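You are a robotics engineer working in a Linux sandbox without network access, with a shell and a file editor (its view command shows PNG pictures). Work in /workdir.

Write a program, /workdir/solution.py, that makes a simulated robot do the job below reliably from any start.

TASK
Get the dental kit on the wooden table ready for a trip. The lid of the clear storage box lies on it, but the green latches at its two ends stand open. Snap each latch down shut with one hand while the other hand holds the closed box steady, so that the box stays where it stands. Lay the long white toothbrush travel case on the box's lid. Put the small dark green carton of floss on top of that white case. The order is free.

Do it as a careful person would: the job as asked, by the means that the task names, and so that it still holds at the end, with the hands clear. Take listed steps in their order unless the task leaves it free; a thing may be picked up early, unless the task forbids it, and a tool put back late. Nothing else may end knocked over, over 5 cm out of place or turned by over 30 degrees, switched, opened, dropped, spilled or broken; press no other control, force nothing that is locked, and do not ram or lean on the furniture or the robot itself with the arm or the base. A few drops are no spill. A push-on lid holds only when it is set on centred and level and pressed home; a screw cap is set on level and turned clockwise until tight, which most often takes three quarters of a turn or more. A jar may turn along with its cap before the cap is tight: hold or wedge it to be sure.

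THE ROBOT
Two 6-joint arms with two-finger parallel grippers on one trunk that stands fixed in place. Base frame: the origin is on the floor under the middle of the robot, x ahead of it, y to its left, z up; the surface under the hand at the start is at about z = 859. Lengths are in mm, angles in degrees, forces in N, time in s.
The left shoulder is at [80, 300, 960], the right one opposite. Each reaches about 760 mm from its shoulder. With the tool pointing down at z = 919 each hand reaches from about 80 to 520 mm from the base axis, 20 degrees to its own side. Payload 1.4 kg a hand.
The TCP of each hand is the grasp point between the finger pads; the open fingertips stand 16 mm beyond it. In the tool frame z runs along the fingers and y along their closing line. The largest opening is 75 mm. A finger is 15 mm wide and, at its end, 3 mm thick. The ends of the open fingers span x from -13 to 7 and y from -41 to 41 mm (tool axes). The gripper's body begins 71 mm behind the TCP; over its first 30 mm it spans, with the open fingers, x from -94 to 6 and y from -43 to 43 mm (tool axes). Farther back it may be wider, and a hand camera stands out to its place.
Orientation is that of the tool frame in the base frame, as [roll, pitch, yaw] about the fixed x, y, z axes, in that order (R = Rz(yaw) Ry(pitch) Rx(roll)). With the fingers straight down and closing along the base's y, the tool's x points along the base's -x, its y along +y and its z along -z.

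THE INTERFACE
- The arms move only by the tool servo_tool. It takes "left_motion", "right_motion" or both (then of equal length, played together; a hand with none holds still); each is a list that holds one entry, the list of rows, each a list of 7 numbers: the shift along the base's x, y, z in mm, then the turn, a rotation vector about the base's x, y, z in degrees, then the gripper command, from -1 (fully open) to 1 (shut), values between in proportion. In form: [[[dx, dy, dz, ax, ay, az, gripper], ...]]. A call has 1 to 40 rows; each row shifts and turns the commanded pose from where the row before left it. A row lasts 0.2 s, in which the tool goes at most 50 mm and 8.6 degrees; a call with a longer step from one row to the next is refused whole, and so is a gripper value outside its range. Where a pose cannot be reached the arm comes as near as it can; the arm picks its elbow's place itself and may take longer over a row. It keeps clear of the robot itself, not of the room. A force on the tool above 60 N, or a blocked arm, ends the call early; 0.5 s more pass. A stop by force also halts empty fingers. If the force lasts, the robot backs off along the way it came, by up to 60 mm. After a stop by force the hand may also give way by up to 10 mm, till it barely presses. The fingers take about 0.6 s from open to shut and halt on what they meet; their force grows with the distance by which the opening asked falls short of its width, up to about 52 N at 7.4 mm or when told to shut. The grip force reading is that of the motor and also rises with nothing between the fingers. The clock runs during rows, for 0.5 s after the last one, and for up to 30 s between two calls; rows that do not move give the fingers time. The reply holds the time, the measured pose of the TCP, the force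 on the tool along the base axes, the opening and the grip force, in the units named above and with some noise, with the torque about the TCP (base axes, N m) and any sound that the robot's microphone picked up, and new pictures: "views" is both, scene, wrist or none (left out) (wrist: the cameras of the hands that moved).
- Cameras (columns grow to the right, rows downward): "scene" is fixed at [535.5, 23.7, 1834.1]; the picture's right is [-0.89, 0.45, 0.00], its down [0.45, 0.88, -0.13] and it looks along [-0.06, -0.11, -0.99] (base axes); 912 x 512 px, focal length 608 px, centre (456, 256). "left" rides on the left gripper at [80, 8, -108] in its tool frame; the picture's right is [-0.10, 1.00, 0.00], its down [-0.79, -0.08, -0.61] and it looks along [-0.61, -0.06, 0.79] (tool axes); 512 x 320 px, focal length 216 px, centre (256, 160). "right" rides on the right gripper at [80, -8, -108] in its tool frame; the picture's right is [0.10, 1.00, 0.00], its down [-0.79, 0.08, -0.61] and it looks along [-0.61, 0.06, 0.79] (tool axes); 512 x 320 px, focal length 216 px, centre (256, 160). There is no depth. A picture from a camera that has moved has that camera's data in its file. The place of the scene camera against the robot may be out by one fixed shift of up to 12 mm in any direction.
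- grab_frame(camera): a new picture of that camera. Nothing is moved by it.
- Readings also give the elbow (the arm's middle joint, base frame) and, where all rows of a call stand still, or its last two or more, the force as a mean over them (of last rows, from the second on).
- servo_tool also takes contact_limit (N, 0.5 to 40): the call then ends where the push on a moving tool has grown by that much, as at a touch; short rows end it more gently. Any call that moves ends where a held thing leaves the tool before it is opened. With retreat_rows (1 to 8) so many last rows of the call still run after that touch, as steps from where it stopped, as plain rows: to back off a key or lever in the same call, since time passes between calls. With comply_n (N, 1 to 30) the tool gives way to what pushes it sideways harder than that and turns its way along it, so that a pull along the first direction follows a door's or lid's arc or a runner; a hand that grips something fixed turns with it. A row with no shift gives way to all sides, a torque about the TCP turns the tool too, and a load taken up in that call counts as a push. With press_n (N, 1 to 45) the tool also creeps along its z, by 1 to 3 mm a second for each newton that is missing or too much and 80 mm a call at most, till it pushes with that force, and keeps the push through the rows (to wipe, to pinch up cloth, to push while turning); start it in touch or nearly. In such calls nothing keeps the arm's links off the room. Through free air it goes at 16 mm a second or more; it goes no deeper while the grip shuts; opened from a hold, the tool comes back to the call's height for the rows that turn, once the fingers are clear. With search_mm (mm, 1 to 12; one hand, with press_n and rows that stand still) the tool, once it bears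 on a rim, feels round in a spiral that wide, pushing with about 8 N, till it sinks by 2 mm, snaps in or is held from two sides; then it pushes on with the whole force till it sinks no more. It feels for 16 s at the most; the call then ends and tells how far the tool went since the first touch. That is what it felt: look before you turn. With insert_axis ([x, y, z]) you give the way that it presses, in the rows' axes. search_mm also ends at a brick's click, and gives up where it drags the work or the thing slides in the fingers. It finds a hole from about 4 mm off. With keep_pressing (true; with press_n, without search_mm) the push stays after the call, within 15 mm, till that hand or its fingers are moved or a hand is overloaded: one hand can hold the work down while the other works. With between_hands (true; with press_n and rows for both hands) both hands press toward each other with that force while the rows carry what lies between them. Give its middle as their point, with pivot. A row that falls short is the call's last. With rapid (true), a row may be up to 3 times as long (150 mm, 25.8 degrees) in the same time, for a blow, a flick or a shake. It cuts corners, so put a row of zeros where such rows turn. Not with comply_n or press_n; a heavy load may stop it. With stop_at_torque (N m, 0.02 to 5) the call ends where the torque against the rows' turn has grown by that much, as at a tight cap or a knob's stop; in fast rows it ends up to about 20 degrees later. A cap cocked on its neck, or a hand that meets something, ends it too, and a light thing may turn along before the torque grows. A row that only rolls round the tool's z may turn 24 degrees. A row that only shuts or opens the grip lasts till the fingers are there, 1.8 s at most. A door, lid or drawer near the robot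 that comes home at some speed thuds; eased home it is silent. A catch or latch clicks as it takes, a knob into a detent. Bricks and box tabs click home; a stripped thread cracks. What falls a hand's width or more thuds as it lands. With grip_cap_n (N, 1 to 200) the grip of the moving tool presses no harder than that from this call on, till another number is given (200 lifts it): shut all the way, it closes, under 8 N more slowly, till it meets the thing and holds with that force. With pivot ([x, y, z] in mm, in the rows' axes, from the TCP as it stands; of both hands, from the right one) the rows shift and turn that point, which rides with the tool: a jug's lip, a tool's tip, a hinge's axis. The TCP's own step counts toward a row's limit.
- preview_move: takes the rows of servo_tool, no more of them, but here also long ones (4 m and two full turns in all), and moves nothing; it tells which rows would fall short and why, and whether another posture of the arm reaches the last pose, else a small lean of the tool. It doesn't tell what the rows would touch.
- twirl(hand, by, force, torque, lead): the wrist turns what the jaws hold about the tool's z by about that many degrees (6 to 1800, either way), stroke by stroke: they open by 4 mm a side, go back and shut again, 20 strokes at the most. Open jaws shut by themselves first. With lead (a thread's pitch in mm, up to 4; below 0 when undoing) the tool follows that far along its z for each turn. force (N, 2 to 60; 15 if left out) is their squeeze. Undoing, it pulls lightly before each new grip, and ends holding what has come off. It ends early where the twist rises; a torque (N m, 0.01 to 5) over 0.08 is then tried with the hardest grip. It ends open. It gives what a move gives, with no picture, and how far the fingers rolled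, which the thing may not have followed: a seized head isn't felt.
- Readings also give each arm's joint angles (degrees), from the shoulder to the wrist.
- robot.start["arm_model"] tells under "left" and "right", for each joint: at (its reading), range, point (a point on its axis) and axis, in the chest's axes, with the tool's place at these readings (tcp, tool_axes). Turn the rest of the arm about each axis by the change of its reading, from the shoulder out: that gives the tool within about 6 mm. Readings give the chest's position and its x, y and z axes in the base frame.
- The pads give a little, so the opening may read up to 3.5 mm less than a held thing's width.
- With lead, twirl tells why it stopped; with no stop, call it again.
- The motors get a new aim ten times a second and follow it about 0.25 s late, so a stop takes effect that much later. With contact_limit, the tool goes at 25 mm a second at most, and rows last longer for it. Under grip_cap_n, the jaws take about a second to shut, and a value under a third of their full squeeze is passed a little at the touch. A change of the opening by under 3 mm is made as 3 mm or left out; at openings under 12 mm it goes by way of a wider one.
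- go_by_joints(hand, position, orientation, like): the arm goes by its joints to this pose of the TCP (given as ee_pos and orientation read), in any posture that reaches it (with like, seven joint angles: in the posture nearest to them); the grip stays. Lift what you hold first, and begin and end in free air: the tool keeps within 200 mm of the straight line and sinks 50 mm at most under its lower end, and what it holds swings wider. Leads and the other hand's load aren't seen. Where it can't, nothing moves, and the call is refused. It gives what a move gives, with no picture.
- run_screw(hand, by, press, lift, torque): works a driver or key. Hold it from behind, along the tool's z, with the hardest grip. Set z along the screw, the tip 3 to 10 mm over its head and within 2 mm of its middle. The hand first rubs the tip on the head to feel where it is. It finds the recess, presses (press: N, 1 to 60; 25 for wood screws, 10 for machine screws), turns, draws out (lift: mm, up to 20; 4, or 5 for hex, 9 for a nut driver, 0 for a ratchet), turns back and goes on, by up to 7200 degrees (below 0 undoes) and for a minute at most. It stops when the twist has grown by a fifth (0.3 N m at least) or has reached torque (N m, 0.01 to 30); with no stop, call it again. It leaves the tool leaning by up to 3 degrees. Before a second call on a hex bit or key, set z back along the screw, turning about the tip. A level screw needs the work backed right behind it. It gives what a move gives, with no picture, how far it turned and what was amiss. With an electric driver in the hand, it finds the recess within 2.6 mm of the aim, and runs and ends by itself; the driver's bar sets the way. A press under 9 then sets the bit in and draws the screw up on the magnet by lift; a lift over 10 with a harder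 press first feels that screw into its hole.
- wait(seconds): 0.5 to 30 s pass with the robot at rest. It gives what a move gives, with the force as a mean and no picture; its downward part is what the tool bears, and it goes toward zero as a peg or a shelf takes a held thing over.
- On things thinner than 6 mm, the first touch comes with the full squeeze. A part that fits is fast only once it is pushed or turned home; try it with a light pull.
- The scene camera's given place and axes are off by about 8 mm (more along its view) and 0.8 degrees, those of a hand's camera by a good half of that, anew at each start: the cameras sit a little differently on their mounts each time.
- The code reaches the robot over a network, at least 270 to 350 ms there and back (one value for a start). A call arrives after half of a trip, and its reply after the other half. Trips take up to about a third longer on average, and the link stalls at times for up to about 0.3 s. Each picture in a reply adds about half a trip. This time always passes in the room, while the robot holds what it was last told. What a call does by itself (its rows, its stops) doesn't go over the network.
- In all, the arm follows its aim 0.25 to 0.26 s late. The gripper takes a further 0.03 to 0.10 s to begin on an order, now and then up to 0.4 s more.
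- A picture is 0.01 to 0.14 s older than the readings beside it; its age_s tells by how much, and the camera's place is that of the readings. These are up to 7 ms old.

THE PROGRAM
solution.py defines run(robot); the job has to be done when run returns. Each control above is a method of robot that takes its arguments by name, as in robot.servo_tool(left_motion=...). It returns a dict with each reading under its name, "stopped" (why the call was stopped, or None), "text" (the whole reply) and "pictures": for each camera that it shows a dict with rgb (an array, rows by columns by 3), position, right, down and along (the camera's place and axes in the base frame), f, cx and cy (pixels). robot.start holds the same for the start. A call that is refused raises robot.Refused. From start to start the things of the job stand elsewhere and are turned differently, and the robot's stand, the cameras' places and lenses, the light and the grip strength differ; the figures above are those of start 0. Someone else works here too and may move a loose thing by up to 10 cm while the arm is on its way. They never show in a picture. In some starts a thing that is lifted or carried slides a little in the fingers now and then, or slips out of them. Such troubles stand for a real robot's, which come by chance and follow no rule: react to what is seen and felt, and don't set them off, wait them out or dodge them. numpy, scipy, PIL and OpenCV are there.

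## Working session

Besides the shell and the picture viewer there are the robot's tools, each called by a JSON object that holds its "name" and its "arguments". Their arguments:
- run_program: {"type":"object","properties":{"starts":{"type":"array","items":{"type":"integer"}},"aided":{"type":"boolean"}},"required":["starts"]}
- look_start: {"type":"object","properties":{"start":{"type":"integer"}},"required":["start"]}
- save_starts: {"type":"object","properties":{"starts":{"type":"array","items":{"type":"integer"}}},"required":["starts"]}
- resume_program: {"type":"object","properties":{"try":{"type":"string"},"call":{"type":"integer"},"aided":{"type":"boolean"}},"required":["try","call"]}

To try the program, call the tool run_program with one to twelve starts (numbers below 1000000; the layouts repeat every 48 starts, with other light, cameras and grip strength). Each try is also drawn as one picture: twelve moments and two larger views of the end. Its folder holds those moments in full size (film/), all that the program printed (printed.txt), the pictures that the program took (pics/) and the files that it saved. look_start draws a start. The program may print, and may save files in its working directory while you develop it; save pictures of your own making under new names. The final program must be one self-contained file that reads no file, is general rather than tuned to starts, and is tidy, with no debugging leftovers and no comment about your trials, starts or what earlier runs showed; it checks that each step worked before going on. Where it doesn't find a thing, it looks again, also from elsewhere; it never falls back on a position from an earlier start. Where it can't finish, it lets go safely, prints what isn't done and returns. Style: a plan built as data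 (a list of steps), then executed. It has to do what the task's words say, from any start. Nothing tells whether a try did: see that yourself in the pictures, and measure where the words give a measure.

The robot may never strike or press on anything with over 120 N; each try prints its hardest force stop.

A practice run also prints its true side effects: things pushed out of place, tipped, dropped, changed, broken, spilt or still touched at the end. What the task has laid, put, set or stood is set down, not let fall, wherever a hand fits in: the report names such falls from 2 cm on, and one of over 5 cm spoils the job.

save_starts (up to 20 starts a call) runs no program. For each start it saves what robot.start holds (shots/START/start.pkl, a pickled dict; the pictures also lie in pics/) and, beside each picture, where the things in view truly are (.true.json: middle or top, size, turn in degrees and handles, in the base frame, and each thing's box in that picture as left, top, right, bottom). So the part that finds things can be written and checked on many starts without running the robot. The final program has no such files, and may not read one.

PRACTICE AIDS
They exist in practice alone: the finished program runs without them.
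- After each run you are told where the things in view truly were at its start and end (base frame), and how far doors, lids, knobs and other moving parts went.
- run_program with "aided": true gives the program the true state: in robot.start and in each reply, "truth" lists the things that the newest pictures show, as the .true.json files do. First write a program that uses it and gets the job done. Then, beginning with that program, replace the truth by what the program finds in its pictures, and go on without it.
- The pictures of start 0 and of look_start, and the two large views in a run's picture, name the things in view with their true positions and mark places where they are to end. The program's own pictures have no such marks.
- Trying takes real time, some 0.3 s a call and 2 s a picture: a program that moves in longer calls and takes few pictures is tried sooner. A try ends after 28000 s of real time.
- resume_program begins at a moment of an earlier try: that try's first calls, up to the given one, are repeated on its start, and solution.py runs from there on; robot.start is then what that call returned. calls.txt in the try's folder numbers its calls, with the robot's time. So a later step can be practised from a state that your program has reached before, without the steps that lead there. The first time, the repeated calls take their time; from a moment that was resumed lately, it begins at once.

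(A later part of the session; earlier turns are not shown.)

```bash
cd /workdir && cat src/c_motion.py
```

```text
# ---------------------------------------------------------------- choosing poses

ROUGH_HAND = np.array([(0, 0, 4, 14), (-12, 0, -22, 28), (-38, 0, -66, 58), (-44, 0, -120, 42),
                       (40, 0, -122, 22), (88, 0, -119, 30)], float)
TRUNK = np.array([20.0, 0, 700]), np.eye(3), np.array([240.0, 900, 220])
TIP_HALF = np.array([5.3, 1.5, 2])     # half the size of a fingertip
PICK_BACKOFF = (90, 35, 0)      # along the fingers: the far look, the near look, the grasp


def leaning(rows):
    """Tool axes from rows of (lean about x, lean about y, roll)."""
    return spin(rows[..., :3] * [1, 1, 0]) @ rot(Z, rows[..., 2]) @ DOWN


def latch_forces(outward, push):
    """The pushing and the holding hand's forces; the holder takes most of the push and adds friction."""
    return -push * (outward + 0.12 * Z), 0.68 * push * outward - (13 + 0.7 * push) * Z


class Planner:
    """Chooses true joint angles that reach a goal with room to spare."""

    def __init__(self, world):
        self.world, self.arms = world, world.arms

    def strain(self, hand, q, margin=8):
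        """Cost of coming near the joints' limits."""
        arm, reading = self.arms[hand], q - self.world.joint_error(hand)
        left = np.minimum(reading - arm.low, arm.high - reading)
        return (0.1 * over(margin - left) ** 2 + 20 * over(-left)).sum(-1)

    def gaps(self, hand, q, balls, but=()):
        """The arm's distance from the table, from the robot's trunk and from each thing."""
        centres, radii = self.arms[hand].balls(q, balls)
        distances = [centres[..., 2] - self.world.top("table")]
        distances += [block_distance(centres, block) for block in (TRUNK, *self.world.obstacles(but).values())]
        return np.stack([(distance - radii).min(-1) for distance in distances], -1)

    def arm_gap(self, hand, q, other_q):
        own, own_radii = self.arms[hand].balls(q, ROUGH_HAND)
        other, radii = self.arms[OTHER[hand]].balls(other_q, ROUGH_HAND)
        between = cdist(own.reshape(-1, 3), other.reshape(-1, 3)) - np.resize(radii, other.size // 3)
        return (between.min(-1).reshape(own.shape[:-1]) - own_radii).min(-1)

    def crowding(self, hand, q, balls, but=()):
        """Cost of a working pose near the table or near things; the fingertips may go nearer than the rest."""
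        tips = balls[:, 2] > -20
        near, rest = self.gaps(hand, q, balls[tips], but), self.gaps(hand, q, balls[~tips], but)
        return (over(9 - near[..., 1:]) ** 2).sum(-1) + 0.5 * (over(12 - rest) ** 2).sum(-1)

    def load(self, hand, opening):
        """The balls of a hand together with points over what it holds."""
        balls = hand_balls(opening)
        for name, thing in self.world.things.items():
            if thing.support == hand:
                origin, axes, size = self.world.block(name)
                points = np.vstack([BRICK * size * [1, share, 1] for share in (0.15, 0.45, 0.75, 1)])
                balls.append(np.c_[placed(points, origin, axes), np.zeros(len(points))])
        return np.vstack(balls)

    def route(self, hand, start, goal, opening, other_q):
        """A smooth path of joint angles that keeps away from the things and from the other arm."""
        arm, balls = self.arms[hand], self.load(hand, opening)
        way = np.linspace(0, 1, 15)[:, None]
        line = start + (goal - start) * way ** 2 * (3 - 2 * way)

        def paths(rows):
            return line + 3 * way * (1 - way) * ((1 - way) * rows[..., None, :6] + way * rows[..., None, 6:])

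        def gaps(q):
            return np.concatenate([self.gaps(hand, q, balls), self.arm_gap(hand, q, other_q)[..., None]], -1)

        def cost(rows):
            q = paths(rows)
            length = norm(np.diff(arm.pose(q)[0], axis=-2)) + 2 * norm(np.diff(q, axis=-2))
            return (over(wanted - gaps(q)) ** 2).sum((-1, -2)) + self.strain(hand, q).sum(-1) + 0.5 * length.sum(-1)

        free, tcp = gaps(line), arm.pose(line)[0]
        wanted = np.minimum(32, np.minimum(*(free[k] + 0.35 * norm(tcp - tcp[k])[:, None] for k in (0, -1))))
        if (free > wanted - 3).all():
            return line
        path = paths(minimise(cost, np.zeros(12), np.tile([25, 35, 35, 35, 25, 25], 2), 240, 10)[0])
        if (gaps(path) < np.minimum(free[[0, -1]].min(0), 5) - 4).any():
            raise Trouble(f"no free way for the {hand} hand")
        return np.clip(path, arm.low, arm.high)

    def view(self, hand, points, other_q, distance, seen_from=()):
        """A pose from which the hand's camera has these points in view, away from earlier viewpoints."""
        arm, (mount, mount_axes) = self.arms[hand], self.world.mounts[hand]

        def cost(q):
            tcp, axes = arm.pose(q)
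            eye = tcp + axes @ mount
            local = (points - eye[:, None]) @ axes @ mount_axes
            across, down = np.degrees([abs(np.arctan2(local[..., 0], local[..., 2])),
                                       np.arctan2(local[..., 1], local[..., 2])])
            hidden = over(across, 42) + over(abs(down), 30) + over(np.minimum(down + 9, 34 - across + 0.4 * down))
            sight = eye - points.mean(0)
            return ((hidden ** 2).mean(-1) + ((norm(sight) - distance) / 20) ** 2 + 40 * (1 - unit(sight)[:, 2])
                    + sum(over(160 - norm(eye - earlier)) ** 2 / 300 for earlier in seen_from) + self.strain(hand, q, 12)
                    + (over(65 - self.gaps(hand, q, self.load(hand, 75))) ** 2).sum(-1)
                    + over(60 - self.arm_gap(hand, q, other_q)) ** 2 + 15 * (1 + axes[:, 2, 2]) + (q[:, 5] / 50) ** 2)

        return minimise(cost, [20, 15, 85, 30, 90, 0], [45, 50, 55, 52, 45, 100])[0]

    def latch_stroke(self, hand, latch, finger, rows, depth=23):
        """Joint angles that take a fingertip from above a latch round with it till it is down.
        finger: 0 for both together, 1 or -1 for one of the open ones; rows: leaning and shift along the hinge."""
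        origin, axes = self.world.hinge(latch)
        plate = axes @ rot(X, [0, 0, 0, -22, -45, -68, -90])
        tool = leaning(rows)
        above = LATCH_PLATE[1][2] + abs(plate[..., 2] @ tool) @ TIP_HALF + [20, 20, 0, 0, 0, 0, 0]
        tips = (origin + plate[..., 1] * np.r_[15, 15, np.linspace(15, depth, 5)][:, None]
                + plate[..., 2] * above[..., None] + rows[..., None, 3:] * axes[:, 0])
        tips[..., 0, :] += 22 * (Z - tool[..., 2])
        return self.arms[hand].solve(tips - (tool @ fingertip(finger))[..., None, :], tool[..., None, :, :])

    def lid_touch(self, hand, latch, rows):
        """Joint angles that bring the shut fingertips down on the lid; rows: leaning and place from the hinge."""
        origin, axes = self.world.hinge(latch)
        tool = leaning(rows)[..., None, :, :]
        tips = origin + rows[..., None, 3:] @ axes.T[:2] + np.outer(np.array([40, 18, 0]) + HINGE_INSET[1] + 3, Z)
        return self.arms[hand].solve(tips - tool @ fingertip(0), tool)

    def touch_cost(self, hand, latch, finger, q, force):
        """Cost of strokes q that end with a fingertip, and nothing else, pushing on the box."""
        arm, balls, tip = self.arms[hand], np.vstack(hand_balls(75 * abs(finger))), fingertip(finger)
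        tcp, tool = arm.pose(q[:, -1])
        centres = placed(balls[:, :3], tcp, tool)
        origin, axes, size = self.world.block("box")
        tub, lid = (origin, axes, size - 10 * Y), (origin + (size[2] - 11) * Z, axes, np.r_[size[:2] + [10, 0], 11])
        from_box = np.minimum(block_distance(centres, tub), block_distance(centres, lid)) - balls[:, 3]
        from_latch = block_distance(centres, self.world.plate(latch, 0)) - balls[:, 3]
        higher = centres[..., 2] - (tcp + tool @ tip)[:, 2:]
        too_near = np.maximum(np.minimum(0.12 * norm(balls[:, :3] - tip) - 1, 10) - from_box,
                              np.minimum(0.2 * higher - 0.5, 10) - from_latch)
        return (self.strain(hand, q).max(-1) + 0.2 * self.strain(hand, arm.pushing(q[:, -1], tip, force), 3)
                + 3 * over(too_near).max(-1) ** 2 + 15 * (1 + tool[:, 2, 2])
                + self.crowding(hand, q[:, -1], balls, ("box", latch)))

    def latch_push(self, hand, latch, finger):
        """The best way for this finger to push a latch: cost and row."""
        force = latch_forces(self.world.hinge(latch)[1][:, 1], 25)[0]

        def cost(rows):
            q = self.latch_stroke(hand, latch, finger, rows)
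            return self.touch_cost(hand, latch, finger, q, force) + (rows[:, 3] / 12) ** 2 + 5 * abs(finger)

        return minimise(cost, np.zeros(4), [85, 85, 180, 24], 3000, 10)[::-1]

    def box_hold(self, hand, latch, finger, stroke):
        """The best row for holding the box against the other hand's stroke."""
        (origin, axes), pusher = self.world.hinge(latch), self.arms[OTHER[hand]]
        push, force = latch_forces(axes[:, 1], 25)
        tcp, tool = pusher.pose(stroke[-1])
        line = (tcp + tool @ fingertip(finger) - origin) @ axes[:, 0]
        other_aim = pusher.pushing(stroke[-1], fingertip(finger), push)

        def cost(rows):
            q = self.lid_touch(hand, latch, rows)
            aim = self.arms[hand].pushing(q[:, -1], fingertip(0), force)
            return (self.touch_cost(hand, latch, 0, q, force) + 0.02 * over(20 - self.arm_gap(hand, aim, other_aim)) ** 2
                    + 0.3 * over(35 - self.arm_gap(hand, q, stroke[::3])).max(-1) ** 2
                    + ((rows[:, 3] - line) / 12) ** 2 + ((rows[:, 4] + 180) / 25) ** 2)

        return minimise(cost, [0, 0, 0, 0, -155], [65, 65, 180, 50, 65], 3000)[0]

    def setting_down(self, hand, target, grip, rows, heights):
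        """Joint angles that hold a thing at these heights over a target.
        grip: the thing's foot and axes in the tool frame; rows: (across, along, turn) on the target."""
        origin, axes, size = self.world.block(target)
        tool = rot(Z, heading(axes[:, 0]) + rows[..., 2]) @ np.swapaxes(grip[1], -1, -2)
        tcp = origin + rows[..., :2] @ axes.T[:2] + size[2] * Z - apply(tool, grip[0])
        return self.arms[hand].solve(tcp[..., None, :] + np.outer(heights, Z), tool[..., None, :, :])

    def setting_cost(self, hand, name, target, grip, rows, balls):
        q = self.setting_down(hand, target, grip, rows, (30, 0))
        cost = self.strain(hand, q).max(-1) + self.crowding(hand, q[:, 1], balls[balls[:, 2] < -20], (name,))
        askew = abs((rows[:, 2] + 90) % 180 - 90)
        if target != "box":
            return cost + (askew / 25) ** 2 + (rows[:, 1] / 15) ** 2
        origin, axes, _ = self.world.block(target)
        from_other = norm((origin + rows[:, :2] @ axes.T[:2] - self.arms[OTHER[hand]].base)[:, :2])
        return (cost + (askew / 12) ** 2 + (rows[:, 0] / 10) ** 2 + (rows[:, 1] / 10) ** 2
                + (over(from_other, 540) / 20) ** 2)

    def setting(self, hand, name, target):
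        """The best row for setting down what the hand holds."""
        origin, axes, size = self.world.block(name)
        balls = np.vstack(hand_balls(min(abs(axes[1]) @ size + 20, 75)))
        return minimise(lambda rows: self.setting_cost(hand, name, target, (origin, axes), rows, balls),
                        [0, 0, 0], LEEWAY[target], 1000)[0]

    def grip(self, name, quarter, rows):
        """A thing's foot and axes in the tool frame, and the opening that goes round it.
        rows: (tilt about the closing line, roll and turn against the thing, shift along the thing)."""
        size = self.world.block(name)[2]
        tool = rot(Z, 90 * quarter + rows[..., 2]) @ rot(X, rows[..., 1]) @ rot(Y, rows[..., 0]) @ DOWN
        width = size[1 - quarter % 2]
        opening = min(width + 26, 75)
        height = 5 + 5.5 * abs(tool[..., 2, 0]) + opening / 2 * abs(tool[..., 2, 1])
        middle = rows[..., 3:4] * Y * (size[1] > 70) + size[2] / 2 * Z
        tip = middle + tool[..., 2] * ((height - size[2] / 2) / tool[..., 2, 2])[..., None]
        axes = np.swapaxes(tool, -1, -2)
        return (FINGER[0, 0] * Z - apply(axes, tip), axes), opening

    def taking(self, hand, name, grip):
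        """Joint angles that approach a thing and end with it at this place in the tool frame."""
        origin, axes, _ = self.world.block(name)
        tool = (axes @ np.swapaxes(grip[1], -1, -2))[..., None, :, :]
        return self.arms[hand].solve(origin - apply(tool, grip[0][..., None, :] + np.outer(PICK_BACKOFF, Z)), tool)

    def transfer(self, hand, name, target, quarter):
        """The best grasp from one side that also lets the hand set the thing on its target: cost and row."""
        def cost(rows):
            grip, opening = self.grip(name, quarter, rows)
            balls, q = np.vstack(hand_balls(opening)), self.taking(hand, name, grip)
            return (self.strain(hand, q).max(-1) + self.crowding(hand, q[:, 1:], balls, (name,)).max(-1)
                    + self.crowding(hand, q[:, 2], balls[balls[:, 2] < -70])
                    + self.setting_cost(hand, name, target, grip, rows[:, 4:], balls)
                    + ((rows[:, :4] / [18, 3, 3, 12]) ** 2).sum(-1) + opening / 5)

        row, least = minimise(cost, np.zeros(7), [55, 22, 18, 60, *LEEWAY[target]], 2400, 10)
        return least, row


# ---------------------------------------------------------------- moving

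class Body:
    """Drives the arms by joint angles and keeps the newest readings."""
    FRICTION = np.array([0.3, 0.6, 0.7, 1.1, 0.45, 0.35])    # degrees by which a moving joint trails

    def __init__(self, robot):
        self.robot, self.clicks = robot, 0
        self.arms = {hand: Arm(hand, robot.start) for hand in HANDS}
        shots = self.read(robot.start)
        self.world = World(self.arms, shots)
        for hand in HANDS:
            self.world.observe(shots[hand])
        self.command = dict(self.joints)
        self.aim = dict(self.openings)
        self.way = {hand: np.zeros(6, int) for hand in HANDS}
        self.lead = {hand: np.outer([0, 1, -1], self.FRICTION) for hand in HANDS}

    def read(self, reply):
        self.joints = {hand: np.delete(np.array(reply[hand + "_joint angles"], float), 2) for hand in HANDS}
        self.openings = {hand: reply[hand + "_gripper_width"] for hand in HANDS}
        self.clicks += any(line.startswith("heard") and "click" in line for line in reply["text"].splitlines())
        return {camera: Shot(camera, picture, self.joints, self.openings)
                for camera, picture in (reply.get("pictures") or {}).items()}

    def true(self, hand):
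        return self.joints[hand] + self.world.joint_error(hand)

    def drive(self, commands, step=30, rest=0, **options):
        """Send the hands through lists of commanded joint angles, by at most step mm a row."""
        paths = {hand: np.vstack([self.command[hand], np.clip(path, self.arms[hand].low - [0, 0, 4, 0, 0, 0] + 0.5,
                                                              self.arms[hand].high - 0.5)])
                 for hand, path in commands.items()}

        def rows(hand, q):
            tcp, axes = self.arms[hand].pose(q)
            turns = Rotation.from_matrix(axes[1:] @ np.swapaxes(axes[:-1], 1, 2)).as_rotvec()
            return np.c_[np.diff(tcp, axis=0), np.degrees(turns), np.full(len(turns), 1 - self.aim[hand] / 37.5)]

        def along(path, marks):
            return np.stack([np.interp(marks, np.arange(len(path)), column) for column in path.T], -1)

        count = len(next(iter(paths.values())))
        marks = np.linspace(0, count - 1, 20 * count - 19)
        fine = np.array([rows(hand, along(path, marks)) for hand, path in paths.items()])
        need = np.maximum(norm(fine[..., :3]) / step, norm(fine[..., 3:6]) / min(7.5, step / 2)).max(0)
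        run = np.r_[0, np.cumsum(need + 1e-9)]
        marks = np.interp(np.linspace(0, run[-1], int(run[-1]) + 2), run, marks)
        marks = np.r_[marks, [marks[-1]] * rest]
        for first in range(0, len(marks) - 1, 40):
            pieces = {hand: along(path, marks[first:first + 41]) for hand, path in paths.items()}
            reply = self.robot.servo_tool(**{hand + "_motion": [rows(hand, q).tolist()] for hand, q in pieces.items()},
                                          **options)
            shots = self.read(reply)
            if reply["stopped"] or "out of reach" in reply["text"]:
                self.command.update({hand: self.joints[hand] for hand in paths})
                raise Trouble(f"a move ended early ({reply['stopped'] or 'out of reach'})")
            self.command.update({hand: q[-1] for hand, q in pieces.items()})
        return shots

    def follow(self, hand, path, step=30, within=None, free=True):
        """Move through true joint angles, then correct till within so many mm. Each joint's command leads
        by as much as the joint has been trailing at the end of free moves."""
        path = np.atleast_2d(path) - self.world.joint_error(hand)
        each, arm = np.arange(6), self.arms[hand]
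        for _ in range(3):
            commands, start, last = [], self.joints[hand], self.joints[hand]
            for q in path:
                moving = abs(q - last) > 0.08
                self.way[hand] = np.where(moving, np.sign(q - last), self.way[hand]).astype(int)
                lead = self.lead[hand][self.way[hand], each]
                commands += [q + lead] if commands else [start + lead, q + lead]
                last = np.where(moving, q, last)
            self.drive({hand: commands}, step, rest=1)
            trail = self.command[hand] - self.joints[hand] - lead
            moved = (self.joints[hand] - start) * self.way[hand] > 0.05
            telling = free & (moved | (trail * self.way[hand] > 0))
            self.lead[hand][self.way[hand], each] += 0.5 * np.clip(trail, -0.8, 0.8) * telling
            path = path[-1:]
            if within is None or norm(arm.pose(path[0])[0] - arm.pose(self.joints[hand])[0]) < within:
                return

    def fingers(self, hand, opening, force=200):
        self.aim[hand] = min(opening, 75)
        self.drive({hand: [self.command[hand]]}, rest=3, grip_cap_n=force)

    def shoot(self, camera):
        hand = camera if camera in HANDS else HANDS[0]
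        return self.drive({hand: [self.command[hand]]}, views="wrist" if camera in HANDS else "scene")[camera]
```

```bash
cd /workdir && cat src/d_job.py; cat dev/hook.py; cat dev/mk.sh
```

```text
# ---------------------------------------------------------------- the job

class Job:
    """The steps of the plan. Each checks its own result and raises Trouble if that is not right."""

    def __init__(self, robot):
        self.body = Body(robot)
        self.world = self.body.world
        self.planner = Planner(self.world)
        self.shut, self.taken_at = set(), {}
        self.pushes = dict.fromkeys(LATCH_END, 0)

    def travel(self, hand, goal, step=35):
        body = self.body
        body.follow(hand, self.planner.route(hand, body.true(hand), goal, body.openings[hand],
                                             body.true(OTHER[hand]))[1:], step)

    def rise(self, hand, height):
        """Lift a hand, drawing it back along its fingers as far as its reach needs."""
        arm, start = self.body.arms[hand], self.body.true(hand)
        tcp, axes = arm.pose(start)
        goal = tcp + height * unit(Z - axes[:, 2])

        def cost(q):
            there, turned = arm.pose(q)
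            return (norm(there - goal) / 3) ** 2 + 100 * ((turned - axes) ** 2).sum((1, 2)) + self.planner.strain(hand, q)

        self.body.follow(hand, np.linspace(start, minimise(cost, start, np.full(6, height / 3), 1500, 12)[0], 4)[1:], 20)

    def park(self, *hands):
        for hand in hands:
            if norm(self.body.joints[hand] - PARKED) > 5:
                self.travel(hand, PARKED + self.world.joint_error(hand))

    def look(self, hand, name, may_be_hidden=False):
        """Take a picture in which a thing must be found, where it was or anywhere else."""
        shot = self.body.shoot(hand)
        seen = self.world.observe(shot, [name])[name]
        if not (seen or (seen is None and may_be_hidden) or self.world.find(name, shot)):
            raise Trouble(f"the {name} is not seen where it was")

    def view(self, hand, points, distance, seen_from=()):
        self.travel(hand, self.planner.view(hand, points, self.body.true(OTHER[hand]), distance, seen_from))
        return self.body.shoot(hand)

    def search(self, names):
        """Find things with the scene camera; for what that misses, look over the table with the hands."""
        self.park(*HANDS)
        shot = self.body.shoot("scene")
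        seen = self.world.observe(shot, names)
        missing = [name for name in names if not (seen.get(name) or self.world.find(name, shot))]
        for x, y in LOOKOUTS:
            if not set(missing) & {"box", *GRIP_FORCE}:
                break
            hand = "left" if y > 0 else "right"
            self.park(OTHER[hand])
            shot = self.view(hand, [x, y, self.world.top("table")] + BRICK * [200, 200, 0], 330)
            seen = self.world.observe(shot, missing)
            missing = [name for name in missing if not (seen.get(name) or self.world.find(name, shot))]
        for name in set(missing) & {"box", *GRIP_FORCE}:
            raise Trouble(f"the {name} is nowhere to be seen")

    def survey(self):
        """Find the things, and show them to each hand from two sides, which measures that arm's errors too."""
        world = self.world
        self.search(list(SIZES))
        for hand, arm in self.body.arms.items():
            name = min(GRIP_FORCE, key=lambda name: norm(world.block(name)[0] - arm.base))
            latch = min(LATCH_END, key=lambda latch: norm(world.hinge(latch)[0] - arm.base))
            points = np.vstack([placed(BRICK * size, origin, axes)
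                                for origin, axes, size in (world.block(name), world.plate(latch, 90))])
            eyes = []
            for _ in range(4):
                shot = self.view(hand, points, 270, eyes)
                seen = world.observe(shot, [name])
                eyes.append(world.camera(shot)[0])
                for other in SIZES:
                    if other not in seen or (other == name and not seen[name]):
                        world.find(other, shot)
                if len(eyes) > 1 and seen["box"]:
                    break
            self.park(hand)

    def shut_latch(self, latch):
        """One hand holds the box by its lid while the other folds the latch down and pushes till it clicks."""
        body, world, planner = self.body, self.world, self.planner
        if latch in self.shut:
            return
        (_, push), pusher, finger = min(((planner.latch_push(hand, latch, finger), hand, finger)
                                         for hand in HANDS for finger in (0, 1, -1)), key=lambda way: way[0][0])
        holder, depth = OTHER[pusher], (23, 27, 19)[self.pushes[latch] % 3]

        def stroke():
            return planner.latch_stroke(pusher, latch, finger, push, depth)

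        hold = planner.box_hold(holder, latch, finger, stroke())
        if planner.arm_gap(pusher, stroke(), body.true(holder)).min() < 50:
            self.park(holder)
        body.fingers(pusher, 75 * abs(finger))
        body.fingers(holder, 0)
        self.travel(pusher, stroke()[0])
        self.look(pusher, "box")
        self.travel(holder, planner.lid_touch(holder, latch, hold)[0])
        world.observe(body.shoot(holder))
        body.follow(holder, planner.lid_touch(holder, latch, hold)[1:], 10, free=False)
        outward = world.hinge(latch)[1][:, 1]
        tips = {pusher: fingertip(finger), holder: fingertip(0)}

        def press(forces, step):
            body.drive({hand: [body.arms[hand].pushing(stands[hand], tips[hand], force)]
                        for hand, force in forces.items()}, step, rest=1)

        stands = dict(body.joints)
        press({holder: -6 * Z}, 8)
        stands = dict(body.joints)
        press({holder: latch_forces(outward, 0)[1]}, 10)
        body.follow(pusher, stroke()[1], 12)
        self.look(pusher, "box")
        self.pushes[latch] += 1
        clicks = body.clicks
        world.assume(world.at[latch], 20, 25)
        body.follow(pusher, stroke()[1:], 5, free=False)
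        stands[pusher] = body.joints[pusher]
        for strength in range(8, 39, 3):
            if body.clicks > clicks:
                break
            press(dict(zip((pusher, holder), latch_forces(outward, strength))), 6)
        if body.clicks > clicks:
            self.shut.add(latch)
            world.assume(world.at[latch], 0, 2)
        press(dict(zip((pusher, holder), latch_forces(outward, 0))), 15)
        body.follow(pusher, stroke()[-2::-1], 15)
        body.follow(holder, planner.lid_touch(holder, latch, hold)[::-1], 15)
        world.doubt("box", (2, 2, 0, 0, 0, 1))
        if latch not in self.shut:
            raise Trouble("the latch has not clicked")

    def lies_on(self, name, target):
        """Whether a thing is believed to lie well inside the top of another."""
        origin, axes, size = self.world.block(target)
        offset = abs((self.world.block(name)[0] - origin) @ axes)[:2]
        return self.world.things[name].support == target and bool((offset < size[:2] * [0.3, 0.38]).all())

    def check_held(self, hand, name):
        origin, axes, size = self.world.block(name)
        if not -7 < self.body.openings[hand] - size[abs(axes[1]).argmax()] < 5:
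            raise Trouble(f"the {name} is not squarely between the fingers")

    def reach_for(self, name, target):
        """Bring open fingers round a thing in a way that suits its target, looking on the way.
        Returns the hand, or None if the thing has been moved meanwhile."""
        body, world, planner = self.body, self.world, self.planner
        origin, axes, size = world.block(name)
        ways = [(hand, quarter) for hand, arm in body.arms.items() for quarter in range(4)
                if size[1 - quarter % 2] < 60 and arm.side * origin[1] < 120]
        (cost, row), hand, quarter = min(((planner.transfer(hand, name, target, quarter), hand, quarter)
                                          for hand, quarter in ways), key=lambda way: way[0][0])
        if cost > 1000:
            raise Trouble(f"the {name} cannot be reached")
        grip, opening = planner.grip(name, quarter, row)
        self.park(OTHER[hand])
        body.fingers(hand, opening)
        self.travel(hand, planner.taking(hand, name, grip)[0])
        for stage in range(3):
            if stage:
                body.follow(hand, planner.taking(hand, name, grip)[1:stage + 1], 10, within=2)
            self.look(hand, name, may_be_hidden=stage == 2)
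            place, turn, shape = world.block(name)
            if norm(place - origin) > 8 or norm(np.cross(turn[0], axes[0])) > 0.1 or abs(shape[2] - size[2]) > 4:
                if stage:
                    self.rise(hand, 50)
                return None
            origin = place
        return hand

    def pick(self, name, target):
        """Take a thing and lift it; returns the hand."""
        body, world = self.body, self.world
        hand = next(filter(None, (self.reach_for(name, target) for _ in range(4))), None)
        if not hand:
            raise Trouble(f"the {name} does not stay in one place")
        body.fingers(hand, 0, GRIP_FORCE[name])
        self.taken_at[hand] = body.true(hand), world.things[name].support
        world.hold(name, hand, body.joints)
        self.check_held(hand, name)
        self.rise(hand, 40)
        self.check_held(hand, name)
        return hand

    def release(self, hand, name, support):
        """Open the fingers from a thing that stands on its support, and draw the hand back."""
        body, world = self.body, self.world
        origin, axes, _ = world.block(name, None, body.joints)
        world.lay(name, support, origin, heading(axes[:, 1]) - 90, 4)
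        body.fingers(hand, body.openings[hand] + 22)
        self.rise(hand, 60)

    def put(self, name, target):
        """Carry a thing over its target, lower it there and let go."""
        body, world, planner = self.body, self.world, self.planner
        if self.lies_on(name, target):
            return
        if target != "box" and not self.lies_on(target, "box"):
            raise Trouble(f"the {target} is not in its place")
        hand = self.pick(name, target)

        def above(*heights):
            return planner.setting_down(hand, target, world.block(name), row, heights)

        row = planner.setting(hand, name, target)
        self.travel(hand, above(35)[0], 22)
        if not world.observe(body.shoot(hand), (name, target))[target]:
            shot = body.shoot("scene")
            if world.observe(shot, [target])[target] is False:
                world.find(target, shot)
        row = planner.setting(hand, name, target)
        if norm(above(35)[0] - body.true(hand)) > 8:
            self.travel(hand, above(30)[0], 15)
        body.follow(hand, above(12), 6, within=2)
        world.observe(body.shoot(hand), [name])
        self.check_held(hand, name)
        body.follow(hand, above(10, -3), 4, free=False)
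        self.check_held(hand, name)
        self.release(hand, name, target)
        self.look(hand, name)
        if not self.lies_on(name, target):
            raise Trouble(f"the {name} does not lie well on the {target}")

    def withdraw(self):
        """With the hands parked, see once more that everything is as asked."""
        self.search(list(GRIP_FORCE))
        for entry in PLAN:
            if entry["step"] == "put" and not self.lies_on(*entry["args"]):
                raise Trouble("the {} is not on the {}".format(*entry["args"]))

    def make_safe(self):
        """After trouble: stop pressing, put back what is still held, and lift the hands away."""
        body, world = self.body, self.world
        body.drive({hand: [body.joints[hand]] for hand in HANDS}, 15, rest=4)
        for hand, arm in body.arms.items():
            name = next((name for name, thing in world.things.items() if thing.support == hand), None)
            if name:
                grasp, support = self.taken_at[hand]
                tcp, axes = arm.pose(grasp)
                if body.openings[hand] > 8 and norm(arm.pose(body.true(hand))[0] - tcp) > 8:
                    self.travel(hand, arm.solve(tcp + 15 * (Z - axes[:, 2]), axes), 20)
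                    body.follow(hand, grasp, 5, free=False)
                self.release(hand, name, support)
            elif norm(body.joints[hand] - PARKED) > 5:
                self.rise(hand, 60)


def run(robot):
    job = Job(robot)
    for hand in HANDS:
        job.rise(hand, 130)
    for entry in PLAN:
        for attempt in range(3):
            try:
                getattr(job, entry["step"])(*entry.get("args", ()))
                break
            except Trouble as trouble:
                print(f"{entry['goal']}: {trouble}")
                job.make_safe()
                job.search(["box", *GRIP_FORCE])

# ---- dev hook
import pickle, copy, time, traceback
_run=run
def run(robot):
    np.set_printoptions(suppress=True,precision=1,linewidth=250)
    L=open('log.txt','w'); D=[]; T={}; N=[0]; W=[None]; B=[None]; MV=[]
    def say(*a): print(*a,file=L,flush=True)
    def note(r):
        t=r.get('truth')
        if t:
            if isinstance(t,dict): t=t.get('things',t)
            T.update({x['name']:x for x in t})
        for p in (r.get('pictures') or {}).values(): p['call']=N[0]
    class Proxy:
        start=robot.start; Refused=robot.Refused
        def __getattr__(s,k):
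            def f(**kw):
                r=getattr(robot,k)(**kw); N[0]+=1; note(r)
                ex=[l for l in r['text'].split('\n') if l.startswith('heard') or 'reach' in l or 'stopp' in l or 'itself' in l]
                if ex or r['stopped']: say('   #%d'%N[0],r['stopped'],ex)
                MV.append((N[0],kw,{k:v for k,v in r.items() if k not in('pictures','truth')}))
                return r
            return f
    note(robot.start)
    def wrap(cls,name,before=None,after=None):
        f=getattr(cls,name)
        def g(s,*a,**k):
            if before: before(s,*a,**k)
            r=f(s,*a,**k)
            if after: after(r,s,*a,**k)
            return r
        setattr(cls,name,g)
    def meta(r,s,camera,picture,*a): s.meta={k:v for k,v in picture.items() if k!='rgb'}
    wrap(Shot,'__init__',None,meta)
    wrap(Body,'__init__',lambda s,*a:B.__setitem__(0,s))
    F=[]
    def snap(w): return w.mean.copy(),w.covariance.copy(),copy.deepcopy({k:vars(t) for k,t in w.things.items()})
    def pre(kind):
        def f(w,*a,**k):
            W[0]=w; F.clear(); sh=[x for x in a if isinstance(x,Shot)][0]
            D.append(dict(kind=kind,args=[x for x in a if x is not sh],kw=k,shot=(sh.camera,sh.meta,sh.joints,sh.openings),before=snap(w),truth=dict(T),mounts=w.mounts))
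        return f
    def post(r,w,*a,**k):
        d=D[-1]; d['after']=snap(w); c=d['shot'][0]; j=''
        if c in HANDS: j=w.tool(c,d['shot'][2])[0]-w.tool(c,d['shot'][2],d['before'][0])[0]
        say('  ',len(D)-1,d['kind'],'#%d'%d['shot'][1]['call'],c,d['args'],j,*(F if d['kind']!='find' else sorted([f for f in F if '!' not in f])[-2:]),r if d['kind']=='find' else '')
    wrap(World,'observe',pre('observe'),post); wrap(World,'find',pre('find'),post)
    wrap(World,'fit',None,lambda f,w,n,s,*a:f and F.append('%s%s%.0f/%.0f/%.0f'%(n[:2],' ' if f.good() else '!',f.share*100,f.cover*100,f.surprise)))
    for n in('survey','shut_latch','put','withdraw','make_safe','search','release'):
        if hasattr(Job,n): wrap(Job,n,lambda s,*a,n=n,**k:say(n,a,'#%d'%N[0],'cpu %.0f'%time.process_time()))
    wrap(Job,'check_held',lambda s,h,n:say('   width',s.body.openings[h],'#%d'%N[0]))
    wrap(Planner,'transfer',None,lambda r,s,*a:r[0]<300 and say('   plan',a,round(r[0]),r[1]))
    wrap(Planner,'latch_push',None,lambda r,s,*a:r[0]<60 and say('   plan',a,round(r[0]),r[1]))
    wrap(Trouble,'__init__',lambda s,*a:say('TROUBLE',*a,'#%d'%N[0]))
    def fol(r,s,h,path,step=30,within=None,free=True):
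        if step<=12: say('   go',h,'#%d'%N[0],'err',s.arms[h].pose(s.true(h))[0]-s.arms[h].pose(np.atleast_2d(path)[-1])[0],'F',np.array(MV[-1][2][h+'_force']))
    wrap(Body,'follow',None,fol)
    try: _run(Proxy())
    except Exception: say(traceback.format_exc()); raise
    finally:
        say('END #%d'%N[0],'cpu %.0f'%time.process_time()); pickle.dump((D,MV,{k:v for k,v in robot.start.items() if k!='pictures'}),open('dbg.pkl','wb'))
cd /workdir; cat src/[a-d]_*.py > solution.py; [ "$1" = final ] || cat dev/hook.py >> solution.py; python3 -m py_compile solution.py
```

```bash
cd /workdir && cat src/b_vision.py
```

```text
# ---------------------------------------------------------------- seeing

WOOD = np.array([0.75, 0.60, 0.38])
# After balancing on the wood: the hue, the departures from it and the saturations at which likeness is 0 and 1.
COLOURS = dict(box=(76, (27, 15), (0.36, 0.58)), floss=(137, (42, 24), (0.28, 0.56)),
               lozenges=(4, (18, 10), (0.58, 0.76)), tester=(44, (15, 7), (0.6, 0.76)))


def sample(image, pixels):
    """The image's values at pixels (..., 2) that lie between the grid's points."""
    flat = pixels.reshape(len(pixels), -1, 2).astype(np.float32)
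    values = cv2.remap(image, flat, None, cv2.INTER_LINEAR, borderMode=cv2.BORDER_REPLICATE)
    return values.reshape(pixels.shape[:-1] + image.shape[2:])


def fill_hull(image, pixels, value):
    if len(pixels):
        hull = cv2.convexHull(np.clip(pixels * 8, -8e4, 8e4).astype(np.int32))
        cv2.fillConvexPoly(image, hull, value, shift=3)


def match(evidence, outlines, rim):
    """At each pixel: how well the evidence fills these outlines, laid around it, and ends there."""
    half = np.minimum(abs(np.vstack(outlines)).max(0) + rim + 1, 400).astype(int)
    inside = np.zeros(2 * half[::-1] + 1, np.float32)
    for outline in outlines:
        fill_hull(inside, outline + half, 1)
    around = cv2.dilate(inside, cv2.getStructuringElement(cv2.MORPH_ELLIPSE, (2 * rim + 1,) * 2)) - inside
    kernel = 0.6 * inside / (inside.sum() + 1) - 0.4 * around / (around.sum() + 1)
    return cv2.filter2D(evidence, -1, kernel, borderType=cv2.BORDER_CONSTANT)


class Shot:
    """A picture with the readings at its time, and how much each pixel looks like each thing."""

    def __init__(self, camera, picture, joints, openings):
        self.camera, self.joints, self.openings = camera, joints, openings
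        self.origin = np.array(picture["position"])
        self.axes = Rotation.from_matrix(np.c_[picture["right"], picture["down"], picture["along"]]).as_matrix()
        self.focal, self.middle = picture["f"], np.array([picture["cx"], picture["cy"]]) - 0.5
        rgb = cv2.GaussianBlur(np.asarray(picture["rgb"], np.float32) / 255, (0, 0), 0.6)
        hue, saturation, value = cv2.split(cv2.cvtColor(rgb, cv2.COLOR_RGB2HSV))
        wood = rgb[(abs(hue - 39) < 17) & (abs(saturation - 0.55) < 0.2) & (value > 0.3)]
        if len(wood) > 2000:
            rgb *= WOOD / np.median(wood[wood[:, 0] >= np.median(wood[:, 0])], 0)
        hue, saturation, value = cv2.split(cv2.cvtColor(rgb, cv2.COLOR_RGB2HSV))
        self.tones = np.sqrt(rgb)
        self.likeness = {}
        for name, (middle, departures, saturations) in COLOURS.items():
            like = (ramp(abs((hue - middle + 180) % 360 - 180), *departures) * ramp(saturation, *saturations)
                    * ramp(value, 0.04, 0.1))
            self.likeness[name] = cv2.morphologyEx(like, cv2.MORPH_CLOSE, np.ones((5, 5)))
        self.likeness["case"] = ramp(saturation, 0.42, 0.25) * ramp(value, 0.25, 0.42)
        self.likeness["fingers"] = ramp(value, 0.42, 0.24)


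@dataclass
class Thing:
    support: str = "table"      # the table, another thing or a hand
    attitude: np.ndarray = field(default_factory=lambda: np.eye(3))


@dataclass
class Fit:
    share: float                # of the visible outline that lies on edges in the picture
    cover: float                # how much of the thing's colour there is inside it
    surprise: float             # squared standard deviations from what was believed
    mean: np.ndarray
    covariance: np.ndarray

    def good(self):
        return bool(self.share > 0.58 and self.cover > 0.3 and self.surprise < 30)

    def merit(self):
        return self.share - 0.01 * self.surprise


class World:
    """What is believed about the things, the cameras and the joints. Methods that take a state
    work on stacks of states as well."""

    def __init__(self, arms, shots):
        self.arms, self.things, self.mounts = arms, {}, {}
        sizes = dict(table=1, scene=8, **{name: 1 for name in LATCH_END}, **{name: 9 for name in SIZES})
        for hand in HANDS:
            sizes.update({hand: 8, hand + " joints": 6, hand + " slack": 6})
        ends = np.cumsum(list(sizes.values()))
        self.at = {name: np.arange(end - size, end) for (name, size), end in zip(sizes.items(), ends)}
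        self.mean, self.covariance = np.zeros(ends[-1]), np.zeros((ends[-1], ends[-1]))
        self.assume(self.at["table"], TABLE_HEIGHT, 8)
        # A camera's errors: shift, turn, focal length, and the pixels by which outlines swell.
        self.assume(self.at["scene"], 0, [10, 10, 12, 0.7, 0.7, 0.7, 0.005, 0.4])
        for name, size in SIZES.items():
            self.assume(self.at[name][6:], size, np.array(size) * (0.01 if name == "box" else 0.025))
        for name in LATCH_END:
            self.assume(self.at[name], 90, 3)
        for hand, arm in arms.items():
            shot = shots[hand]
            q = shot.joints[hand]
            tcp, axes = arm.pose(q)
            self.mounts[hand] = (shot.origin - tcp) @ axes, axes.T @ shot.axes
            self.assume(self.at[hand], 0, [3.5, 3.5, 3.5, 0.5, 0.5, 0.5, 0.008, 0.4])
            # The joints are off by degrees, yet together they move the tool by millimetres only.
            lever = (arm.pose(q + np.eye(6))[0] - tcp) / 9
            block = np.ix_(*[self.at[hand + " joints"]] * 2)
            self.covariance[block] = np.linalg.inv(np.diag(np.array([1, 2.5, 3, 3.5, 2, 2]) ** -2) + lever @ lever.T)

    def assume(self, index, mean, deviation):
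        """Start some entries of the state afresh."""
        self.mean[index] = mean
        self.covariance[index] = self.covariance[:, index] = 0
        self.covariance[index, index] = np.square(deviation)

    def get(self, name, state=None):
        return (self.mean if state is None else state)[..., self.at[name]]

    def joint_error(self, hand, state=None):
        return self.get(hand + " joints", state) + self.get(hand + " slack", state)

    def top(self, name, state=None):
        if name == "table":
            return self.get(name, state)[..., 0]
        values = self.get(name, state)
        return self.top(self.things[name].support, state) + values[..., 2] + values[..., 8]

    def block(self, name, state=None, joints=None):
        """Middle of the foot, axes and size of a thing; of a held one in the tool frame, unless joints are given."""
        thing, values = self.things[name], self.get(name, state)
        origin, axes = values[..., :3], spin(values[..., 3:6]) @ thing.attitude
        if thing.support not in HANDS:
            origin = origin + self.top(thing.support, state)[..., None] * Z
        elif joints:
            tcp, tool = self.tool(thing.support, joints, state)
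            origin, axes = tcp + apply(tool, origin), tool @ axes
        return origin, axes, values[..., 6:]

    def tool(self, hand, joints, state=None):
        return self.arms[hand].pose(joints[hand] + self.joint_error(hand, state))

    def hinge(self, latch, state=None):
        """A latch's hinge: its middle, and axes with x along it, y away from the box and z up."""
        origin, axes, size = self.block("box", state)
        axes = axes * [LATCH_END[latch], LATCH_END[latch], 1]
        return origin + apply(axes, size * [0, 0.5, 1] - [0, *HINGE_INSET]), axes

    def plate(self, latch, angle):
        """The block of a latch that stands open by this angle."""
        (origin, axes), (low, high) = self.hinge(latch), np.array(LATCH_PLATE)
        axes = axes @ rot(X, angle - 90)
        return origin + axes @ [0, (low[1] + high[1]) / 2, low[2]], axes, high - low

    def obstacles(self, but=()):
        """Blocks around all that lies about, by name."""
        blocks = {name: self.block(name) for name, thing in self.things.items() if thing.support not in HANDS}
        if "box" in blocks:
            blocks.update({latch: self.plate(latch, self.get(latch)[0]) for latch in LATCH_END})
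        return {name: block for name, block in blocks.items() if name not in but}

    def lay(self, name, support, place, yaw, doubt):
        """Believe that a thing lies on a support, at about this place and turn."""
        self.things[name] = Thing(support, rot(Z, yaw))
        self.assume(self.at[name][:6], [*place[:2], 0, 0, 0, 0], [doubt, doubt, 0.5, 0.3, 0.3, min(doubt, 10)])

    def hold(self, name, hand, joints):
        """Believe that a thing has been taken between the fingers."""
        (origin, axes, size), (tcp, tool) = self.block(name), self.tool(hand, joints)
        foot = (origin - tcp) @ tool
        foot[1] = -axes[:, 2] @ tool[:, 1] * size[2] / 2
        self.things[name] = Thing(hand, tool.T @ axes)
        self.assume(self.at[name][:6], [*foot, 0, 0, 0], [2, 1, 2, 3, 3, 3])

    def doubt(self, name, deviation):
        """Allow for a thing having shifted and turned by about this much."""
        index = self.at[name][:6]
        self.covariance[index, index] += np.square(deviation)

    def points(self, part, shot, state=None):
        """The corners of a part; of a finger, the line that the hand's camera sees as its outline."""
        if part in LATCH_END:
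            origin, axes = self.hinge(part, state)
            return placed(corners(*LATCH_PLATE), origin, axes @ rot(X, self.get(part, state)[..., 0] - 90))
        if part in SIZES:
            origin, axes, size = self.block(part, state, shot.joints)
            return placed((BAR if part == "case" else BRICK) * size[..., None, :], origin, axes)
        z, back, front, thick = FINGER.T
        line = np.vstack([np.c_[front, thick, z][-2::-1], np.c_[back, 0 * z, z][:-3]])
        line = (line + Y * shot.openings[shot.camera] / 2) * [1, 1 if part == "finger A" else -1, 1]
        return placed(line, *self.tool(shot.camera, shot.joints, state))

    def camera(self, shot, state=None):
        error = self.get(shot.camera, state)
        origin, axes = self.mounts.get(shot.camera, (shot.origin, shot.axes))
        origin, axes = origin + error[..., :3], spin(error[..., 3:6]) @ axes
        if shot.camera in HANDS:
            tcp, tool = self.tool(shot.camera, shot.joints, state)
            origin, axes = tcp + apply(tool, origin), tool @ axes
        return origin, axes, shot.focal * (1 + error[..., 6])

    def project(self, points, shot, state=None):
        """Pixels and depths of points."""
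        origin, axes, focal = self.camera(shot, state)
        local = (points - origin[..., None, :]) @ axes
        return local[..., :2] / np.maximum(local[..., 2:], 5) * focal[..., None, None] + shot.middle, local[..., 2]

    def clear_of_robot(self, shot):
        """1 where no part of the robot may be in the picture, else 0."""
        clear = np.zeros(shot.tones.shape[:2], np.float32)
        clear[3:-3, 3:-3] = 1
        rays = unit(np.vstack([corners((-1, -1, -1), (1, 1, 1)), np.eye(3), -np.eye(3)]))
        for hand, arm in self.arms.items():
            groups = hand_balls(shot.openings[hand])
            centres, radii = arm.balls(shot.joints[hand] + self.joint_error(hand), np.vstack(groups))
            shells = centres[:, None] + rays * (1.1 * radii + (1.5 if hand == shot.camera else 10))[:, None, None]
            *pieces, links = np.split(shells, np.cumsum([len(group) for group in groups]))
            pieces = pieces[:3] if hand == shot.camera else pieces + [links[k:k + 2] for k in range(len(links) - 1)]
            for piece in pieces:
                pixels, depth = self.project(piece.reshape(-1, 3), shot)
                fill_hull(clear, pixels[depth > 10], 0)
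        return clear

    def clear_view(self, part, shot):
        """1 where nothing may stand before the part in the picture, else 0."""
        if part.startswith("finger"):
            return np.ones(shot.tones.shape[:2], np.float32)
        clear, eye = self.clear_of_robot(shot), self.camera(shot)[0]
        middle = self.points(part, shot).mean(0)
        for other in [*self.things, *(LATCH_END if "box" in self.things else ())]:
            points = self.points(other, shot)
            if other == "box" and part in LATCH_END:
                points = points - 12 * Z
            origin, axes, size = self.obstacles()[other] if other in LATCH_END else self.block(other, None, shot.joints)
            local = (points - origin) @ axes
            nearest = origin + axes @ np.clip((middle - origin) @ axes, local.min(0), local.max(0))
            if other != part and (eye - nearest) @ (nearest - middle) > 0:
                pixels, depth = self.project(points, shot)
                fill_hull(clear, pixels if depth.max() > 10 else [], 0)
        return clear

    def outline(self, part, shot, state):
        """Evenly spread places on a part's outline: their weights on its points, pixels and outward normals."""
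        pixels, depth = self.project(self.points(part, shot, state), shot, state)
        if part.startswith("finger"):
            first, second = np.arange(len(pixels) - 1), np.arange(1, len(pixels))
        else:
            first = cv2.convexHull(pixels.astype(np.float32), returnPoints=False).ravel()
            second = np.roll(first, -1)
        sides = pixels[second] - pixels[first]
        run = np.r_[0, np.cumsum(norm(sides))]
        way = (np.arange(56) + 0.5) / 56 * run[-1]
        k = np.searchsorted(run, way) - 1
        share = ((way - run[k]) / norm(sides)[k])[:, None]
        weights = np.eye(len(pixels))[first[k]] * (1 - share) + np.eye(len(pixels))[second[k]] * share
        places, normals = weights @ pixels, unit(sides[k])[:, ::-1] * [1, -1]
        normals *= np.sign(((places - pixels.mean(0)) * normals).sum())
        weights = weights / np.maximum(depth, 5)
        return weights / weights.sum(1, keepdims=True), places, normals

    def likely_shift(self, part, colour, shot, clear, states):
        """The shift in the picture that lays the part on its colour, within what the belief allows."""
        pixels = self.project(self.points(part, shot, states), shot, states)[0]
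        middle = np.clip(pixels[0].mean(0), 0, np.array(clear.shape[::-1]) - 1).round()
        moves = (pixels[1:] - pixels[0]).mean(1) / 1e-3
        precision = np.linalg.inv(moves.T @ moves + 2 * np.eye(2))
        score = match((2 * shot.likeness[colour] - 1) * clear, [pixels[0] - middle], 5)
        shifts = np.dstack(np.meshgrid(*map(np.arange, clear.shape[::-1]))) - middle
        far = ((shifts @ precision) * shifts).sum(-1)
        return shifts.reshape(-1, 2)[np.argmax(score - 0.012 * far - (far > 25))]

    @staticmethod
    def edges(places, normals, reach, colour, shot, clear):
        """Along each normal the best edge that has the colour inside: its pixel, whether one was found,
        and whether the place is in view."""
        steps = np.arange(-reach - 3, reach + 3.1, 0.5)
        lines = places[:, None] + steps[:, None] * normals[:, None]
        strip = lines[:, :, None] + (normals[:, ::-1] * [1, -1])[:, None, None] * np.array([[-1], [0], [1]])
        tones, likeness = sample(shot.tones, strip).mean(2), sample(shot.likeness[colour], strip).mean(2)
        k = np.arange(6, len(steps) - 6)
        inside, outside = (np.mean([likeness[:, k + side * d] for d in (3, 4, 5, 6)], 0) for side in (-1, 1))
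        slope = norm(tones[:, k + 2] - tones[:, k - 2])
        score = slope * (0.2 + 0.2 * ramp(inside, 0.1, 0.5) + 0.6 * ramp(inside - outside, 0.05, 0.5))
        score *= ramp(inside - outside, -0.3, -0.05)
        best = (score * (1 - 0.4 * (steps[k] / reach) ** 2)).argmax(1)
        near = abs(np.arange(len(k)) - best[:, None]) <= 3
        peak = np.take_along_axis(score, best[:, None], 1)
        weights = over(score - 0.6 * peak) * near + 1e-9
        found = places + normals * (weights @ steps[k] / weights.sum(1))[:, None]
        in_view = sample(clear, np.stack([places - 2 * normals, places + 2 * normals], 1)).min(1) > 0.9
        return found, in_view & (peak[:, 0] > 0.03) & (sample(clear, found[:, None])[:, 0] > 0.9), in_view

    def fit(self, name, shot):
        """The belief as it would be with this thing's outline in this picture; None if that is out of view."""
        parts = dict(box=list(LATCH_END), fingers=["finger A", "finger B"]).get(name, [name])
        values, vectors = np.linalg.eigh(self.covariance)
        root = (vectors * np.sqrt(over(values))).T
        nudges = np.vstack([np.zeros(len(root)), 1e-3 * root])
        views = {}
        for part in parts:
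            if self.project(self.points(part, shot), shot)[1].min() > 15:
                clear = self.clear_view(part, shot)
                if sample(clear, self.outline(part, shot, self.mean)[1][:, None]).mean() > 0.3:
                    views[part] = clear, self.likely_shift(part, name, shot, clear, self.mean + nudges)
        if not views:
            return None
        change = np.zeros(len(root))
        for turn, (reach, tolerance) in enumerate(((7, 4), (6, 2.5), (4, 1.5), (3, 1))):
            targets = []
            for part, (clear, shift) in views.items():
                weights, places, normals = self.outline(part, shot, self.mean + change @ root)
                found, valid, in_view = self.edges(places + shift * (turn == 0), normals, reach, name, shot, clear)
                targets.append((part, weights[in_view], normals[in_view], found[in_view], valid[in_view]))
            valid = np.concatenate([target[-1] for target in targets])
            if len(valid) < 12:
                return None
            for _ in range(3):
                states, misses, noise = self.mean + change @ root + nudges, [], []
                for part, weights, normals, found, _ in targets:
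                    pixels, depth = self.project(weights @ self.points(part, shot, states), shot, states)
                    misses.append(((pixels - found) * normals).sum(-1) + self.get(shot.camera, states)[:, 7:])
                    noise.append(np.hypot(1.0, 0.6 * shot.focal / np.maximum(depth[0], 15)))
                misses = np.hstack(misses) / np.concatenate(noise)
                slopes = (misses[1:] - misses[0]) / 1e-3
                trust = 0.4 * valid / (1 + (misses[0] / tolerance) ** 2) ** 2
                information = (slopes * trust) @ slopes.T + np.eye(len(root))
                change -= np.linalg.solve(information, slopes @ (trust * misses[0]) + change)
        mean, colours = self.mean + change @ root, [0]
        for part, (clear, _) in views.items():
            inside = np.zeros_like(clear)
            fill_hull(inside, self.outline(part, shot, mean)[1], 1)
            colours.extend(shot.likeness[name][inside * clear > 0])
        return Fit(np.mean(valid & (abs(misses[0]) < 1.3)), np.mean(colours), change @ change,
                   mean, root.T @ np.linalg.solve(information, root))

    def confirm(self, name, shot, may_have_moved=False):
        """Take in a thing's outline. True if it is about where believed, False if not, None if out of view."""
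        fit = self.fit(name, shot)
        if fit and may_have_moved:
            before = self.covariance.copy()
            self.doubt(name, (7, 0, 6, 3, 12, 3) if self.things[name].support in HANDS else (20, 20, 0, 0, 0, 10))
            moved, self.covariance = self.fit(name, shot), before
            if moved and moved.good() and moved.merit() > fit.merit() + 0.06:
                fit = moved
        if fit and fit.good():
            self.mean, self.covariance = fit.mean, fit.covariance
        return fit and fit.good()

    def observe(self, shot, loose=()):
        """Take in a picture, last of all the things that may have moved; tells of each what confirm tells."""
        if shot.camera in HANDS:
            self.assume(self.at[shot.camera + " slack"], 0, [0.25, 0.25, 0.3, 0.4, 0.4, 0.4])
            if shot.openings[shot.camera] > 70:
                self.confirm("fingers", shot)
        names = sorted(self.things, key=lambda name: (name in loose and name != "box", list(SIZES).index(name)))
        return {name: self.confirm(name, shot, name in loose) for name in names}

    def candidates(self, name, support, shot):
        """The likeliest places and turns of a thing on a support, from the picture seen as if from above."""
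        cell = 3
        self.lay(name, support, (0, 0), 0, 0)
        shapes = [self.points(part, shot) for part in (LATCH_END if name == "box" else [name])]
        grid = np.dstack(np.broadcast_arrays(*np.meshgrid(np.arange(200, 950, cell), np.arange(-600, 600, cell)),
                                             np.mean(shapes, (0, 1))[2]))
        pixels, depth = self.project(grid, shot)
        evidence = sample((2 * shot.likeness[name] - 1) * self.clear_of_robot(shot), pixels) * (depth > 20)
        yaws = np.arange(0, 180, 6)
        scores = np.array([match(evidence, [(shape @ rot(Z, yaw).T)[:, :2] / cell for shape in shapes], 4)
                           for yaw in yaws])
        score, found = scores.max(0), []
        if name != "box" and "box" in self.things:
            below = self.block("box" if support == "table" else support)
            above = block_distance(grid * [1, 1, 0] + Z * (below[0][2] + 5), below) < 0
            score[above == (support == "table")] = 0
        for _ in range(3):
            index = np.unravel_index(score.argmax(), score.shape)
            if score[index] > 0.3:
                found.append((score[index], grid[index], yaws[scores[(slice(None), *index)].argmax()]))
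            score[norm(grid - grid[index]) < 40] = 0
        return found

    def find(self, name, shot):
        """Search a picture for a thing, wherever it was before; a small carton may lie on any face."""
        before = best = self.mean.copy(), self.covariance.copy(), dict(self.things)
        small, middle, long = np.sort(self.get(name)[6:])
        faces, turns = [self.get(name)[6:]], [0]
        if name == "floss":
            faces = [(middle, long, small), (small, long, middle), (small, middle, long)]
        if shot.camera in HANDS:
            turns = range(0, 180, 30) if long < 70 else (0, -10, 10)
        best_score = 0
        for support in ["table"] + [below for below in RAISED.get(name, ()) if below in self.things]:
            for (score, place, yaw), size, turn in product(self.candidates(name, support, shot), faces, turns):
                self.mean, self.covariance = before[0].copy(), before[1].copy()
                tipped = size[2] != self.get(name)[8]
                if tipped:
                    self.assume(self.at[name][6:], size, 0.7)
                self.lay(name, support, place, yaw + turn, 60)
                fit = self.fit(name, shot)
                if fit and fit.good() and fit.share > 0.68 and fit.cover > 0.4:
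                    score += fit.merit() + 0.5 * fit.cover - 0.15 * (size[2] > small)
                    if score > best_score:
                        best_score, best = score, (fit.mean, fit.covariance, dict(self.things))
        self.mean, self.covariance, self.things = best
        return best_score > 0
```

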